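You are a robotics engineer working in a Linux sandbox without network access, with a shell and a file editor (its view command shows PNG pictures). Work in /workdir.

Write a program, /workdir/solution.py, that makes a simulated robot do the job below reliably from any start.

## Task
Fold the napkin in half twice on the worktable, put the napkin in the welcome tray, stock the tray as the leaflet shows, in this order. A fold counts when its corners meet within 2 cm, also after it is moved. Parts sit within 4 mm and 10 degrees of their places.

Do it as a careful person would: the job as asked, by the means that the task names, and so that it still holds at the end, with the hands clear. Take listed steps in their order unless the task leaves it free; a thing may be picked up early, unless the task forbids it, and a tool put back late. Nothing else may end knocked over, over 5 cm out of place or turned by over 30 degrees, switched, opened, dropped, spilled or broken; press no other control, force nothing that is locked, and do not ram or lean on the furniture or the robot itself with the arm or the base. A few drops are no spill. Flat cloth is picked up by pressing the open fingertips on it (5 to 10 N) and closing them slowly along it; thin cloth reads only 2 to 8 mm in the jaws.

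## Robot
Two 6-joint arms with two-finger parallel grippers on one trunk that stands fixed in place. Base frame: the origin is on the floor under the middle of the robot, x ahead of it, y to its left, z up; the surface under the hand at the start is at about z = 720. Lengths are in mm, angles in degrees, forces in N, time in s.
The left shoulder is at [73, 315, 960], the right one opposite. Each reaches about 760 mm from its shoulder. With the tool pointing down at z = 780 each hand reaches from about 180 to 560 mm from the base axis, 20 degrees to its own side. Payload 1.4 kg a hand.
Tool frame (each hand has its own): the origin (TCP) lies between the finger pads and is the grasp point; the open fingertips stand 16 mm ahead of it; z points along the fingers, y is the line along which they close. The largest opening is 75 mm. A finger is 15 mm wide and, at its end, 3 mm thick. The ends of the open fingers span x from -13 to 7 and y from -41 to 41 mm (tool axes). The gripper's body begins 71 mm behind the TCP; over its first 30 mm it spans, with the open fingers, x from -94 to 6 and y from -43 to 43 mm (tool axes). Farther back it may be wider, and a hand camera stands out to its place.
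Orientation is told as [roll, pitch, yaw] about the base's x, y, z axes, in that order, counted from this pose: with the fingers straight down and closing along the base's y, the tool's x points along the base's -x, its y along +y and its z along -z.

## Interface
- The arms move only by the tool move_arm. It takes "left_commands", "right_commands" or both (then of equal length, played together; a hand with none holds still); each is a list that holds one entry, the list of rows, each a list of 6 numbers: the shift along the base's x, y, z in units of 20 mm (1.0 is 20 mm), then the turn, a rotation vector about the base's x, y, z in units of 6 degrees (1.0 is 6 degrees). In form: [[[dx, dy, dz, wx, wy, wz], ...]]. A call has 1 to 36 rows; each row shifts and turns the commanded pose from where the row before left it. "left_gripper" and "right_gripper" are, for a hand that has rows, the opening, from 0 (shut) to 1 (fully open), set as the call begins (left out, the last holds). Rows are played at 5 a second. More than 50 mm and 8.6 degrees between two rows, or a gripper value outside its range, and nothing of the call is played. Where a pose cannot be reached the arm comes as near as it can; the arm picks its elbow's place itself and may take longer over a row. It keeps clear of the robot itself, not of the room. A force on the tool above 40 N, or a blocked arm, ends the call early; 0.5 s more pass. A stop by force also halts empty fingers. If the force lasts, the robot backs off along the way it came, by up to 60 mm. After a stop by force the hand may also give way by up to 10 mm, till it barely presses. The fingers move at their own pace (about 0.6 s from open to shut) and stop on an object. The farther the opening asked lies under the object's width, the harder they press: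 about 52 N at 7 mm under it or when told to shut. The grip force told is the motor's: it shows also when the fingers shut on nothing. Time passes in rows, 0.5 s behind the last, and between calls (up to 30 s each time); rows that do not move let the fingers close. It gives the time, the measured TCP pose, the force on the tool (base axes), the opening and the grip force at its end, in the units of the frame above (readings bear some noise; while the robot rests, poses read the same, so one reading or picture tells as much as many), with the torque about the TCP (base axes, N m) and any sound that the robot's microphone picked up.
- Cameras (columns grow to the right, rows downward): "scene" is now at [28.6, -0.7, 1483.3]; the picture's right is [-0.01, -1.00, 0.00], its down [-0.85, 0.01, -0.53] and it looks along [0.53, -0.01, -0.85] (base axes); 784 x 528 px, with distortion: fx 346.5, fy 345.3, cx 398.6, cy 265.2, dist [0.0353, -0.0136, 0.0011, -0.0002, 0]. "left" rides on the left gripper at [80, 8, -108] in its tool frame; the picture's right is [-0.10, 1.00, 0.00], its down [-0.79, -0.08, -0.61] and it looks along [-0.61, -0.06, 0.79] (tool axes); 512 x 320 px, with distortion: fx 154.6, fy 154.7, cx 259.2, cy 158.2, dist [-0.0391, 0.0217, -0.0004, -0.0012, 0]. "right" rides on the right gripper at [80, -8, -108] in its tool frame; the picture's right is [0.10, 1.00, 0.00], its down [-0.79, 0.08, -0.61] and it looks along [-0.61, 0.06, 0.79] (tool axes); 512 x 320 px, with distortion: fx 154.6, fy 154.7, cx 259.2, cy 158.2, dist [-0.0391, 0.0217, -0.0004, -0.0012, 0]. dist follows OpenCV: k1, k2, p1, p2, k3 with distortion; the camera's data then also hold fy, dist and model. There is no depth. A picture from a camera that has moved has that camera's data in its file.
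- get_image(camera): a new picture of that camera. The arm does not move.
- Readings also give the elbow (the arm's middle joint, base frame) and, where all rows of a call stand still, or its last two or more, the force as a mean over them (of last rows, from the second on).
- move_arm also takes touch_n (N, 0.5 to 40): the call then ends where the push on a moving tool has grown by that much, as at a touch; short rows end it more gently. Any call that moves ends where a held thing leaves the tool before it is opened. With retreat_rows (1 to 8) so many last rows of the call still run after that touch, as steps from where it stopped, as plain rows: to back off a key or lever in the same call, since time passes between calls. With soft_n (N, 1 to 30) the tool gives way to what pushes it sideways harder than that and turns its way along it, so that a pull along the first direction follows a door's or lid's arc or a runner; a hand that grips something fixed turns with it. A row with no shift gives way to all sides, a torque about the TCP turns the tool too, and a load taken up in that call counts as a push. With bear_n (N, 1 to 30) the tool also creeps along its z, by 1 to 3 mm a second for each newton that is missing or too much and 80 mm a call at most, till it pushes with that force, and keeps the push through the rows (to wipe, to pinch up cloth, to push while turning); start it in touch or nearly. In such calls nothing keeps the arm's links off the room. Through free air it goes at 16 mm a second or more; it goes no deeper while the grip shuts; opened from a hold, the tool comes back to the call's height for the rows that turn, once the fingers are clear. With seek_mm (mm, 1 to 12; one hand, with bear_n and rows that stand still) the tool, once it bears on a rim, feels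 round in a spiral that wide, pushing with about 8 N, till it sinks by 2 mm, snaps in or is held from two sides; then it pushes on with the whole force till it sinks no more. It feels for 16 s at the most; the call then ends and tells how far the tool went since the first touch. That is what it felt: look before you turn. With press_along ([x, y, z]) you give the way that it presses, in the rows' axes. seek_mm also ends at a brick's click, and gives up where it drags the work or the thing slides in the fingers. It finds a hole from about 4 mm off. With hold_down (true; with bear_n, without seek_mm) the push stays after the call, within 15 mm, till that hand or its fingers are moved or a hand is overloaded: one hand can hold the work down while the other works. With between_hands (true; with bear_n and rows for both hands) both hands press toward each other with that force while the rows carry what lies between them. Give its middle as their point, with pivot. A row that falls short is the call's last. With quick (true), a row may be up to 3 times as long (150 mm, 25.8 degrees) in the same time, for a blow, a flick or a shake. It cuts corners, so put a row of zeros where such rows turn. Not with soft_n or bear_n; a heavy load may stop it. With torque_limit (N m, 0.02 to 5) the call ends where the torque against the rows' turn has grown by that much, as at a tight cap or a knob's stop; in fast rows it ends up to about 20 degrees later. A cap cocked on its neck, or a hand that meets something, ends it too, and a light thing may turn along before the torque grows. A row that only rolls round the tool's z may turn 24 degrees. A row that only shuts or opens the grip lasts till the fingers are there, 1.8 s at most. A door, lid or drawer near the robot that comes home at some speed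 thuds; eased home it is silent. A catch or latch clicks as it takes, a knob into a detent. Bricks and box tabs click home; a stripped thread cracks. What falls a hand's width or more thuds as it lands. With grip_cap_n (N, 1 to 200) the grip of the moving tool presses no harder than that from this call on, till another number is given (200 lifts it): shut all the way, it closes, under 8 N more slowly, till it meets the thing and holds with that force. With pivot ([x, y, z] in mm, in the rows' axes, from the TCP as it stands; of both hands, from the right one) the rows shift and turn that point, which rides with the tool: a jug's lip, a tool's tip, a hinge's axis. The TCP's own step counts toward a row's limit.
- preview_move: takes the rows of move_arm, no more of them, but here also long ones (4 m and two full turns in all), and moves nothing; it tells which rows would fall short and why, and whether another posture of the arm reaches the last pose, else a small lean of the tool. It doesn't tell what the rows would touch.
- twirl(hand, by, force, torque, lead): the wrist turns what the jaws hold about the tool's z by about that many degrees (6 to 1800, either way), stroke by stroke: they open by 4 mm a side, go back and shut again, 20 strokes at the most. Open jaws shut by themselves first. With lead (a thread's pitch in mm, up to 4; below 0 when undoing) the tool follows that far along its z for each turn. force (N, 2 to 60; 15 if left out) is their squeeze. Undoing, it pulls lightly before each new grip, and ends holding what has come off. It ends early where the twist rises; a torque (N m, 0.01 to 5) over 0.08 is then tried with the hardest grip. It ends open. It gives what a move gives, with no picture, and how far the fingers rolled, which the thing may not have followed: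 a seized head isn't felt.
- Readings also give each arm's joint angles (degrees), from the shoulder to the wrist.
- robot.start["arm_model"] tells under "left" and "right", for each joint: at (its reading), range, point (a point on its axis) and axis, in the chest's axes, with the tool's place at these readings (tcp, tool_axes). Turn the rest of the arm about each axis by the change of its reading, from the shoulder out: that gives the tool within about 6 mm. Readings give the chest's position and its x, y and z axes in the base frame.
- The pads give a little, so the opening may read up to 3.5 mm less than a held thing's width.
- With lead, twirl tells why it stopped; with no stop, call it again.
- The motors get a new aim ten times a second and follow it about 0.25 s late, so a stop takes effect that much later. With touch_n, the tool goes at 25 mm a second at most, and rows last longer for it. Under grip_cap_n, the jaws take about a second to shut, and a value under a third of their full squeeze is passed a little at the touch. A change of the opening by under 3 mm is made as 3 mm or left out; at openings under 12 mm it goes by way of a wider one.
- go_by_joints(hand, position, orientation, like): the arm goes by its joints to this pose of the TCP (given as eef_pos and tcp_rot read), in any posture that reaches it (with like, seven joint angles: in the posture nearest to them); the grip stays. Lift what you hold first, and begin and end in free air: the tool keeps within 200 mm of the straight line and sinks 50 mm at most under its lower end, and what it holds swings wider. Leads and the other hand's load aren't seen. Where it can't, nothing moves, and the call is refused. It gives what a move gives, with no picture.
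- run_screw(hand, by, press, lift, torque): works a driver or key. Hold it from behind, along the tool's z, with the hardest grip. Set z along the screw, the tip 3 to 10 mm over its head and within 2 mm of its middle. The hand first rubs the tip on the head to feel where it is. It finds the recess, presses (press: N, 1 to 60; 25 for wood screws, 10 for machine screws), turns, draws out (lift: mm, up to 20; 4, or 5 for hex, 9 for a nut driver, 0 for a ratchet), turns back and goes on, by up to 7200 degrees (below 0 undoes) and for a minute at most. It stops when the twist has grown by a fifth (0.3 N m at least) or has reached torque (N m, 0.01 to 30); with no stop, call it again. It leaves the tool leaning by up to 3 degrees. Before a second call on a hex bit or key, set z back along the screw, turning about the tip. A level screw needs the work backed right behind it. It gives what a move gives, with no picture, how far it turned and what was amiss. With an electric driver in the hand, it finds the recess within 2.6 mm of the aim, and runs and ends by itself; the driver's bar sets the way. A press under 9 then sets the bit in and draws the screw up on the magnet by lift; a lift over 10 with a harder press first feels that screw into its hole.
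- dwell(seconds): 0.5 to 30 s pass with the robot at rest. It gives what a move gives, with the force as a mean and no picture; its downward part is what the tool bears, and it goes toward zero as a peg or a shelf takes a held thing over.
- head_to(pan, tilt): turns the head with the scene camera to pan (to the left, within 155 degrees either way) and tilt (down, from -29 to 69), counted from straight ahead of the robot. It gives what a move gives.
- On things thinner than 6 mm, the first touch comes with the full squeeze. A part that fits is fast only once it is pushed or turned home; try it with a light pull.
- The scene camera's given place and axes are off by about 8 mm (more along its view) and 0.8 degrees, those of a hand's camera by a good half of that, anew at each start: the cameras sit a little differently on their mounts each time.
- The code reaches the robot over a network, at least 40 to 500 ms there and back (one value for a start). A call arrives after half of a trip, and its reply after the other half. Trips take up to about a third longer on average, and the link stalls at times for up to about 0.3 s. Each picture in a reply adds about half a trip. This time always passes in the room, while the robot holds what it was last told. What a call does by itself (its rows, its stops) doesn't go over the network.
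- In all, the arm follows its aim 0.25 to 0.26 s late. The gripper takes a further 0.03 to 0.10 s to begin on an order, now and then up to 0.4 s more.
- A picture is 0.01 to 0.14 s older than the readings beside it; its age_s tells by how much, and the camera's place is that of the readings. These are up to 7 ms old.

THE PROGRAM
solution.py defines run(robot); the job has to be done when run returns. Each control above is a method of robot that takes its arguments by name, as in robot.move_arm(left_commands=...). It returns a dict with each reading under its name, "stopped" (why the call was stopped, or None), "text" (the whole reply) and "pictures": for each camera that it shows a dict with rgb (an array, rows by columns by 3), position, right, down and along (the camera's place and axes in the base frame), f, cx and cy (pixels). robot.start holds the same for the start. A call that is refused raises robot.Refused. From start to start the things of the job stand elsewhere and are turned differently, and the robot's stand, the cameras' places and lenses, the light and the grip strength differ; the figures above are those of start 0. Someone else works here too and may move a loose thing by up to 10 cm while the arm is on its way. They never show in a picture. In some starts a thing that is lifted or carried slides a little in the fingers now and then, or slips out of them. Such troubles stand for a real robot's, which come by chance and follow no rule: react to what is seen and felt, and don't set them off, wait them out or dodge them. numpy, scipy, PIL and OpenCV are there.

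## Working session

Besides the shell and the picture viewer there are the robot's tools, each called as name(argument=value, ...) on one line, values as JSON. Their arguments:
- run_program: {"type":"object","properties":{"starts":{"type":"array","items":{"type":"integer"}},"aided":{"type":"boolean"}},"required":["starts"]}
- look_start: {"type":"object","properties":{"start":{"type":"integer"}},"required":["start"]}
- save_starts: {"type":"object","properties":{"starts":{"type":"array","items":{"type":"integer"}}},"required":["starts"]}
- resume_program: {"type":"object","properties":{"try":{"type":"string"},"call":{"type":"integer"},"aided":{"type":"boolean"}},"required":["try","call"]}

Start 0 reads:
time_s: 0.0
left_eef_pos: [268.1, 580.8, 938.3]
left_tcp_rot: [1.0, 0.0, 0.6]
left_contact_force: [0.2, 0.0, 1.0]
left_ft_torque: [0.0, -0.01, 0.01]
left_opening: 75.0
left_finger_force: 0.1
left_joint angles: [-47.8, 23.1, 0.0, 86.1, 70.0, 90.7, -47.2]
left_elbow: [143.1, 392.2, 1203.0]
right_eef_pos: [324.5, -73.7, 939.4]
right_tcp_rot: [0.2, -0.3, 0.7]
right_contact_force: [0.9, -0.2, -0.5]
right_ft_torque: [0.01, 0.02, -0.02]
right_opening: 75.0
right_finger_force: 0.1
right_joint angles: [36.3, 24.6, 0.0, 83.7, 71.3, 90.1, 35.6]
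right_elbow: [165.0, -222.9, 1200.1]
chest position: [0.0, 0.0, 960.0]
chest axes: [[1.0, 0.0, 0.0], [0.0, 1.0, 0.0], [0.0, 0.0, 1.0]]
head pan, tilt: [-0.6, 57.8]
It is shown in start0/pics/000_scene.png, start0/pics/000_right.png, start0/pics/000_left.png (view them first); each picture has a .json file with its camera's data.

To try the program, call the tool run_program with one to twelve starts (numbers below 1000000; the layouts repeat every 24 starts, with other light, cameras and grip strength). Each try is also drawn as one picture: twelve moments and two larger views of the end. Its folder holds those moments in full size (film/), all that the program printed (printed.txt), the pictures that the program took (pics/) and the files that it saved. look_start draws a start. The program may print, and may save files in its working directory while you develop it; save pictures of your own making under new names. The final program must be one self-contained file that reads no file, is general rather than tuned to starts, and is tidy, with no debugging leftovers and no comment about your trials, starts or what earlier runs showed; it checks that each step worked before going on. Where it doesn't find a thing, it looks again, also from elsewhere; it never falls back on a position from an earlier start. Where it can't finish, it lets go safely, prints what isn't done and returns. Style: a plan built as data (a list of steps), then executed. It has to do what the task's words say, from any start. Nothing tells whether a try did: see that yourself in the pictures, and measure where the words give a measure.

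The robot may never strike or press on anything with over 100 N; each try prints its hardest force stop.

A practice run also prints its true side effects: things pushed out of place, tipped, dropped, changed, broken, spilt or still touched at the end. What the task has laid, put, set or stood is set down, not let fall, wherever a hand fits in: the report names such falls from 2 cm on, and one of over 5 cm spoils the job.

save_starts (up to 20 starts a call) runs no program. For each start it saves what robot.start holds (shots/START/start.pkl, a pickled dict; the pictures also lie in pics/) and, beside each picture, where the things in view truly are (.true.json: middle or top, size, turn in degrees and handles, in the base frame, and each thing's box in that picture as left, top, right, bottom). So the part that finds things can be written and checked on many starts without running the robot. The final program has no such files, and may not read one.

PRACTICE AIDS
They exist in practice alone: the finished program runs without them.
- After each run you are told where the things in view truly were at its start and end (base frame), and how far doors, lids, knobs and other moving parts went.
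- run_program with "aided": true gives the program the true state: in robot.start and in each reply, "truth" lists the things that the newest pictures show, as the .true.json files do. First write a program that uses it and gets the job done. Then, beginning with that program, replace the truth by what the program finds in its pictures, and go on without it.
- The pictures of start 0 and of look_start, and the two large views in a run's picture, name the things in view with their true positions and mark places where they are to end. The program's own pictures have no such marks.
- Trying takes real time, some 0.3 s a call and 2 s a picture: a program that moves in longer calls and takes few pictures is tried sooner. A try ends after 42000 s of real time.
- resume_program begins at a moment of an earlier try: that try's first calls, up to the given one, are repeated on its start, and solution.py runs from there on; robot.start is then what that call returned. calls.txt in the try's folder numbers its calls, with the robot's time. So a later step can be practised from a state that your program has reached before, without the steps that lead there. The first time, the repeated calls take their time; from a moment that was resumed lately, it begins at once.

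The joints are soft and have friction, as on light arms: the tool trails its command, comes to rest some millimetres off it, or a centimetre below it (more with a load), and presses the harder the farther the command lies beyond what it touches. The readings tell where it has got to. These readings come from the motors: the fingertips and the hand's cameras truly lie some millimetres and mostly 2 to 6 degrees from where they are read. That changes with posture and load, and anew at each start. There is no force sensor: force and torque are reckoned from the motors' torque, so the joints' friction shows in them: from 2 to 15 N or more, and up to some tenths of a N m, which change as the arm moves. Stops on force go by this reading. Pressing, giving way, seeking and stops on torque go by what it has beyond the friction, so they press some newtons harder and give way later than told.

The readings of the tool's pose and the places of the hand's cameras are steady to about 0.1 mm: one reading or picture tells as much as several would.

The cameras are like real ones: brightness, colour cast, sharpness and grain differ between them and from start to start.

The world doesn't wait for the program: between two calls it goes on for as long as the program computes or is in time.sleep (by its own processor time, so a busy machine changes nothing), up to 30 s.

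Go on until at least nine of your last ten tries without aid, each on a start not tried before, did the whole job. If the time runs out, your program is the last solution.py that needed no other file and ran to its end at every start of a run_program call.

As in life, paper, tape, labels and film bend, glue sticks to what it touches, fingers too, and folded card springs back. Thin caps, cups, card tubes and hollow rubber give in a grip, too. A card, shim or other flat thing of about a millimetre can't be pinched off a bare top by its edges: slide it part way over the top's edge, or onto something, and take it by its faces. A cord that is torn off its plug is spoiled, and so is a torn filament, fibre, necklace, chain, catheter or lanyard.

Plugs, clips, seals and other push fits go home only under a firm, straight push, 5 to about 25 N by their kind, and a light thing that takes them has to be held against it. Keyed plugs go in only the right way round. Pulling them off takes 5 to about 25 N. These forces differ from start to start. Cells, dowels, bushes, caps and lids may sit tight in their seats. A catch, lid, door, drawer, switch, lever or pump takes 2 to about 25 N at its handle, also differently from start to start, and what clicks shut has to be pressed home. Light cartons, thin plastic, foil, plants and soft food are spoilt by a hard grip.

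```bash
cd /workdir; ls -laR . | head -50; cat start0/pics/*.json; nproc; python3 -c "import numpy, scipy, cv2, PIL; print(numpy.__version__, scipy.__version__, cv2.__version__)"
```

```text
.:
total 16
drwxr-xr-x  4 agent agent 4096 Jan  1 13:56 .
drwxr-xr-x 22 root  root  4096 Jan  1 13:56 ..
drwxr-xr-x  2 agent agent 4096 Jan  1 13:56 pics
drwxr-xr-x  3 agent agent 4096 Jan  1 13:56 start0

./pics:
total 8
drwxr-xr-x 2 agent agent 4096 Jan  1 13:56 .
drwxr-xr-x 4 agent agent 4096 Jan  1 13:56 ..

./start0:
total 12
drwxr-xr-x 3 agent agent 4096 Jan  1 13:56 .
drwxr-xr-x 4 agent agent 4096 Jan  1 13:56 ..
drwxr-xr-x 2 agent agent 4096 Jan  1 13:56 pics

./start0/pics:
total 1064
drwxr-xr-x 2 agent agent   4096 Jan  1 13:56 .
drwxr-xr-x 3 agent agent   4096 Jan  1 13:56 ..
-rw-r--r-- 1 agent agent    277 Jan  1  1970 000_left.json
-rw-r--r-- 1 agent agent 266049 Jan  1  1970 000_left.png
-rw-r--r-- 1 agent agent    276 Jan  1  1970 000_right.json
-rw-r--r-- 1 agent agent 241269 Jan  1  1970 000_right.png
-rw-r--r-- 1 agent agent    272 Jan  1  1970 000_scene.json
-rw-r--r-- 1 agent agent 561130 Jan  1  1970 000_scene.png
{"position": [189.0, 585.0, 1046.2], "right": [0.0863, 0.9961, 0.0164], "down": [0.7888, -0.0783, 0.6096], "along": [0.6086, -0.0397, -0.7925], "f": 154.6, "cx": 259.2, "cy": 158.2, "fy": 154.7, "dist": [-0.0391, 0.0217, -0.0004, -0.0012, 0], "model": "radial", "age_s": 0.023}{"position": [243.2, -82.7, 1046.8], "right": [-0.1099, 0.9939, 0.0019], "down": [0.7834, 0.0856, 0.6155], "along": [0.6116, 0.0691, -0.7881], "f": 154.6, "cx": 259.2, "cy": 158.2, "fy": 154.7, "dist": [-0.0391, 0.0217, -0.0004, -0.0012, 0], "model": "radial", "age_s": 0.034}{"position": [28.6, -0.7, 1483.3], "right": [-0.01, -0.9999, 0.0], "down": [-0.8463, 0.0085, -0.5326], "along":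 [0.5326, -0.0053, -0.8463], "f": 346.5, "cx": 398.6, "cy": 265.2, "fy": 345.3, "dist": [0.0353, -0.0136, 0.0011, -0.0002, 0], "model": "radial", "age_s": 0.042}2
2.3.5 1.16.1 4.12.0
```

View /workdir/start0/pics/000_scene.png

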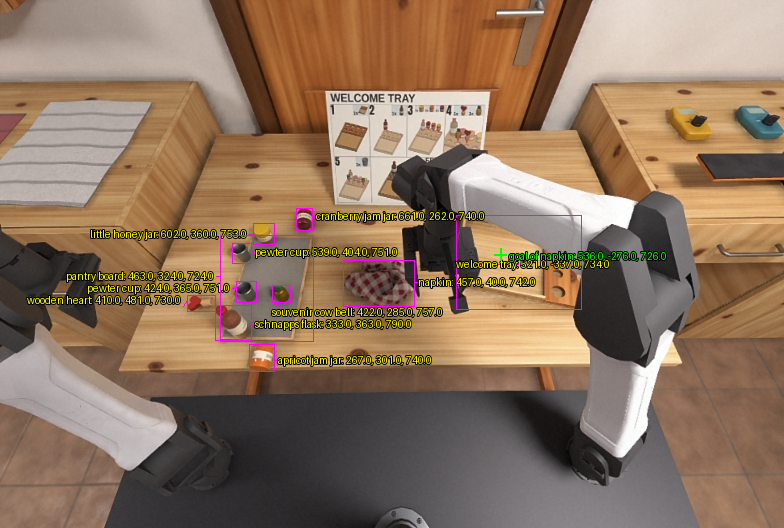

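View /workdir/start0/pics/000_right.png

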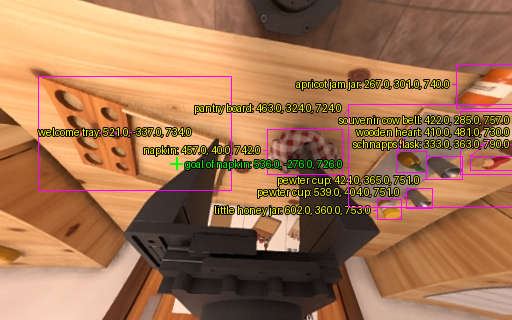

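View /workdir/start0/pics/000_left.png

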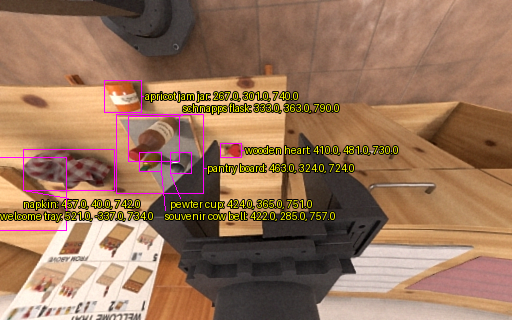

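save_starts(starts=[0,1,2,3,4,5,6,7,8,9,10,11])

```text
shots/0: start.pkl, pics/000_scene.true.json, pics/000_right.true.json, pics/000_left.true.json
shots/1: start.pkl, pics/000_scene.true.json, pics/000_right.true.json, pics/000_left.true.json
shots/2: start.pkl, pics/000_scene.true.json, pics/000_right.true.json, pics/000_left.true.json
shots/3: start.pkl, pics/000_scene.true.json, pics/000_right.true.json, pics/000_left.true.json
shots/4: start.pkl, pics/000_scene.true.json, pics/000_right.true.json, pics/000_left.true.json
shots/5: start.pkl, pics/000_scene.true.json, pics/000_right.true.json, pics/000_left.true.json
shots/6: start.pkl, pics/000_scene.true.json, pics/000_right.true.json, pics/000_left.true.json
shots/7: start.pkl, pics/000_scene.true.json, pics/000_right.true.json, pics/000_left.true.json
shots/8: start.pkl, pics/000_scene.true.json, pics/000_right.true.json, pics/000_left.true.json
shots/9: start.pkl, pics/000_scene.true.json, pics/000_right.true.json, pics/000_left.true.json
shots/10: start.pkl, pics/000_scene.true.json, pics/000_right.true.json, pics/000_left.true.json
shots/11: start.pkl, pics/000_scene.true.json, pics/000_right.true.json, pics/000_left.true.json
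```

save_starts(starts=[12,13,14,15,16,17,18,19,20,21,22,23])

```text
shots/12: start.pkl, pics/000_scene.true.json, pics/000_right.true.json, pics/000_left.true.json
shots/13: start.pkl, pics/000_scene.true.json, pics/000_right.true.json, pics/000_left.true.json
shots/14: start.pkl, pics/000_scene.true.json, pics/000_right.true.json, pics/000_left.true.json
shots/15: start.pkl, pics/000_scene.true.json, pics/000_right.true.json, pics/000_left.true.json
shots/16: start.pkl, pics/000_scene.true.json, pics/000_right.true.json, pics/000_left.true.json
shots/17: start.pkl, pics/000_scene.true.json, pics/000_right.true.json, pics/000_left.true.json
shots/18: start.pkl, pics/000_scene.true.json, pics/000_right.true.json, pics/000_left.true.json
shots/19: start.pkl, pics/000_scene.true.json, pics/000_right.true.json, pics/000_left.true.json
shots/20: start.pkl, pics/000_scene.true.json, pics/000_right.true.json, pics/000_left.true.json
shots/21: start.pkl, pics/000_scene.true.json, pics/000_right.true.json, pics/000_left.true.json
shots/22: start.pkl, pics/000_scene.true.json, pics/000_right.true.json, pics/000_left.true.json
shots/23: start.pkl, pics/000_scene.true.json, pics/000_right.true.json, pics/000_left.true.json
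```

```bash
cd /workdir; ls shots/0 shots/0/pics; cat shots/0/pics/000_scene.true.json; python3 -c "
import pickle
s=pickle.load(open('shots/0/start.pkl','rb'))
for k,v in s.items():
    if k=='pictures':
        for c,p in v.items(): print(c,{a:(b if a!='rgb' else b.shape) for a,b in p.items()})
    else: print(k,repr(v))
"
```

```text
shots/0:
pics
start.pkl

shots/0/pics:
000_left.json
000_left.png
000_left.true.json
000_right.json
000_right.png
000_right.true.json
000_scene.json
000_scene.png
000_scene.true.json
{"time_s": 0.0, "things": [{"name": "napkin", "centre": [457.0, 40.0, 742.0], "corners": [[454.0, 139.0, 728.0], [414.0, -21.0, 762.0], [503.0, -40.0, 725.0], [512.0, 93.0, 746.0]], "top_z": 780.0, "own_corners": [[462.0, 38.0, 720.0], [503.0, -40.0, 725.0], [401.0, 6.0, 721.0], [464.0, 132.0, 721.0]], "lies_open": 0.2, "box": [343, 260, 414, 306]}, {"name": "worktable", "top": [660.0, -5.0, 720.0], "size": [1230.0, 800.0], "yaw": -90.0}, {"name": "welcome tray", "top": [536.0, -276.0, 726.0], "size": [212.0, 214.0], "yaw": 166.0}, {"name": "welcome tray", "centre": [521.0, -337.0, 734.0], "size": [228.0, 356.0, 28.0], "yaw": 166.0, "tilt": 0, "foot_top_z": [720.0, 748.0], "box": [456, 215, 581, 309]}, {"name": "schnapps flask", "centre": [333.0, 363.0, 790.0], "size": [40.0, 40.0, 122.0], "yaw": -149.0, "tilt": 0, "foot_top_z": [729.0, 851.0], "box": [215, 305, 251, 340]}, {"name": "cranberry jam jar", "centre": [661.0, 262.0, 740.0], "size": [40.0, 40.0, 48.0], "yaw": -86.0, "tilt": 90, "foot_top_z": [717.0, 763.0], "box": [296, 208, 312, 230]}, {"name": "apricot jam jar", "centre": [267.0, 301.0, 740.0], "size": [40.0, 40.0, 48.0], "yaw": 87.0, "tilt": 90, "foot_top_z": [717.0, 763.0], "box": [249, 344, 274, 371]}, {"name": "little honey jar", "centre":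 [602.0, 360.0, 753.0], "size": [40.0, 40.0, 48.0], "yaw": -122.0, "tilt": 0, "foot_top_z": [729.0, 777.0], "box": [253, 223, 274, 244]}, {"name": "pewter cup", "centre": [539.0, 404.0, 751.0], "size": [36.0, 35.0, 44.0], "yaw": 52.0, "tilt": 0, "foot_top_z": [729.0, 773.0], "box": [232, 243, 251, 263]}, {"name": "pewter cup", "centre": [424.0, 365.0, 751.0], "size": [36.0, 35.0, 44.0], "yaw": -92.0, "tilt": 0, "foot_top_z": [729.0, 773.0], "box": [236, 281, 256, 302]}, {"name": "souvenir cow bell", "centre": [422.0, 285.0, 757.0], "size": [32.0, 32.0, 56.0], "yaw": -92.0, "tilt": 0, "foot_top_z": [729.0, 785.0], "box": [272, 285, 290, 302]}, {"name": "wooden heart", "centre": [410.0, 481.0, 730.0], "size": [38.0, 22.0, 60.0], "yaw": 179.0, "tilt": 99, "foot_top_z": [714.0, 745.0], "box": [187, 295, 215, 311]}, {"name": "pantry board", "centre": [463.0, 324.0, 724.0], "size": [170.0, 300.0, 9.0], "yaw": -92.0, "tilt": 0, "foot_top_z": [720.0, 729.0], "box": [220, 235, 313, 341]}]}stopped None
text 'time_s: 0.0\nleft_eef_pos: [268.1, 580.8, 938.3]\nleft_tcp_rot: [1.0, 0.0, 0.6]\nleft_contact_force: [0.2, 0.0, 1.0]\nleft_ft_torque: [0.0, -0.01, 0.01]\nleft_opening: 75.0\nleft_finger_force: 0.1\nleft_joint angles: [-47.8, 23.1, 0.0, 86.1, 70.0, 90.7, -47.2]\nleft_elbow: [143.1, 392.2, 1203.0]\nright_eef_pos: [324.5, -73.7, 939.4]\nright_tcp_rot: [0.2, -0.3, 0.7]\nright_contact_force: [0.9, -0.2, -0.5]\nright_ft_torque: [0.01, 0.02, -0.02]\nright_opening: 75.0\nright_finger_force: 0.1\nright_joint angles: [36.3, 24.6, 0.0, 83.7, 71.3, 90.1, 35.6]\nright_elbow: [165.0, -222.9, 1200.1]\nchest position: [0.0, 0.0, 960.0]\nchest axes: [[1.0, 0.0, 0.0], [0.0, 1.0, 0.0], [0.0, 0.0, 1.0]]\nhead pan, tilt: [-0.6, 57.8]'
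time_s 0.0
left_eef_pos [268.1, 580.8, 938.3]
left_tcp_rot [1.0, 0.0, 0.6]
left_contact_force [0.2, 0.0, 1.0]
left_ft_torque [0.0, -0.01, 0.01]
left_opening 75.0
left_finger_force 0.1
left_joint angles [-47.8, 23.1, 0.0, 86.1, 70.0, 90.7, -47.2]
left_elbow [143.1, 392.2, 1203.0]
right_eef_pos [324.5, -73.7, 939.4]
right_tcp_rot [0.2, -0.3, 0.7]
right_contact_force [0.9, -0.2, -0.5]
right_ft_torque [0.01, 0.02, -0.02]
right_opening 75.0
right_finger_force 0.1
right_joint angles [36.3, 24.6, 0.0, 83.7, 71.3, 90.1, 35.6]
right_elbow [165.0, -222.9, 1200.1]
chest position [0.0, 0.0, 960.0]
chest axes [[1.0, 0.0, 0.0], [0.0, 1.0, 0.0], [0.0, 0.0, 1.0]]
head pan, tilt [-0.6, 57.8]
scene {'position': array([ 2.8600e+01, -7.0000e-01,  1.4833e+03]), 'right': array([-0.01  , -0.9999,  0.    ]), 'down': array([-0.8463,  0.0085, -0.5326]), 'along': array([ 0.5326, -0.0053, -0.8463]), 'f': 346.5, 'cx': 398.6, 'cy': 265.2, 'fy': 345.3, 'dist': array([ 0.0353, -0.0136,  0.0011, -0.0002,  0.    ]), 'model': 'radial', 'age_s': 0.042, 'rgb': (528, 784, 3)}
right {'position': array([ 243.2,  -82.7, 1046.8]), 'right': array([-0.1099,  0.9939,  0.0019]), 'down': array([0.7834, 0.0856, 0.6155]), 'along': array([ 0.6116,  0.0691, -0.7881]), 'f': 154.6, 'cx': 259.2, 'cy': 158.2, 'fy': 154.7, 'dist': array([-0.0391,  0.0217, -0.0004, -0.0012,  0.    ]), 'model': 'radial', 'age_s': 0.034, 'rgb': (320, 512, 3)}
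left {'position': array([ 189. ,  585. , 1046.2]), 'right': array([0.0863, 0.9961, 0.0164]), 'down': array([ 0.7888, -0.0783,  0.6096]), 'along': array([ 0.6086, -0.0397, -0.7925]), 'f': 154.6, 'cx': 259.2, 'cy': 158.2, 'fy': 154.7, 'dist': array([-0.0391,  0.0217, -0.0004, -0.0012,  0.    ]), 'model': 'radial', 'age_s': 0.023, 'rgb': (320, 512, 3)}
arm_model {'left': {'at': [-47.83, 23.13, 0.0, 86.14, 70.03, 90.69, -47.19], 'range': [[-148.0, 173.0], [-88.0, 118.0], [0.0, 0.0], [2.0, 175.0], [-88.0, 88.0], [2.0, 178.0], [-118.0, 118.0]], 'point': [[60.0, 300.0, -40.9], [73.4, 314.8, 0.0], [73.4, 314.8, 0.0], [143.1, 391.6, 242.8], [311.6, 577.7, 218.6], [338.7, 607.7, 145.1], [312.2, 579.0, 109.3]], 'axis': [[0.0, 0.0, -1.0], [-0.7411, 0.6714, 0.0], [0.0, 0.0, 0.0], [-0.7411, 0.6714, 0.0], [-0.7411, 0.6714, 0.0], [0.6713, 0.7411, 0.0123], [0.0006, -0.0172, 0.9999]], 'slides': [False, False, False, False, False, False, False], 'tcp': [268.1, 580.8, -21.7], 'tool_axes': [[-0.9999, -0.0112, 0.0004], [-0.0112, 0.9998, 0.0172], [-0.0006, 0.0172, -0.9999]]}, 'right': {'at': [36.34, 24.63, 0.0, 83.69, 71.34, 90.05, 35.63], 'range': [[-148.0, 173.0], [-88.0, 118.0], [0.0, 0.0], [2.0, 175.0], [-88.0, 88.0], [2.0, 178.0], [-118.0, 118.0]], 'point': [[60.0, -300.0, -40.9], [76.1, -288.1, 0.0], [76.1, -288.1, 0.0], [164.7, -222.9, 240.0], [367.2, -73.9, 220.0], [399.4, -50.3, 146.2], [367.8, -73.6, 110.7]], 'axis': [[0.0, 0.0, 1.0], [-0.5926, 0.8055, 0.0], [0.0, 0.0, 0.0], [-0.5926, 0.8055, 0.0], [-0.5926, 0.8055, 0.0], [-0.8055, -0.5926, -0.0061], [0.0055, 0.0029, -1.0]], 'slides': [False, False, False, False, False, False, False], 'tcp': [324.5, -73.7, -20.6], 'tool_axes': [[-0.9999, -0.0124, -0.0055], [-0.0124, 0.9999, 0.0028], [0.0055, 0.0029, -1.0]]}}
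```

```bash
cd /workdir; mkdir -p dev; python3 -c "
from PIL import Image
for g in range(4):
    W=Image.new('RGB',(784*2,528*3))
    for i in range(6):
        W.paste(Image.open(f'shots/{g*6+i}/pics/000_scene.png'),((i%2)*784,(i//2)*528))
    W.save(f'dev/m{g}.png')
"
```

```text
(no output)
```

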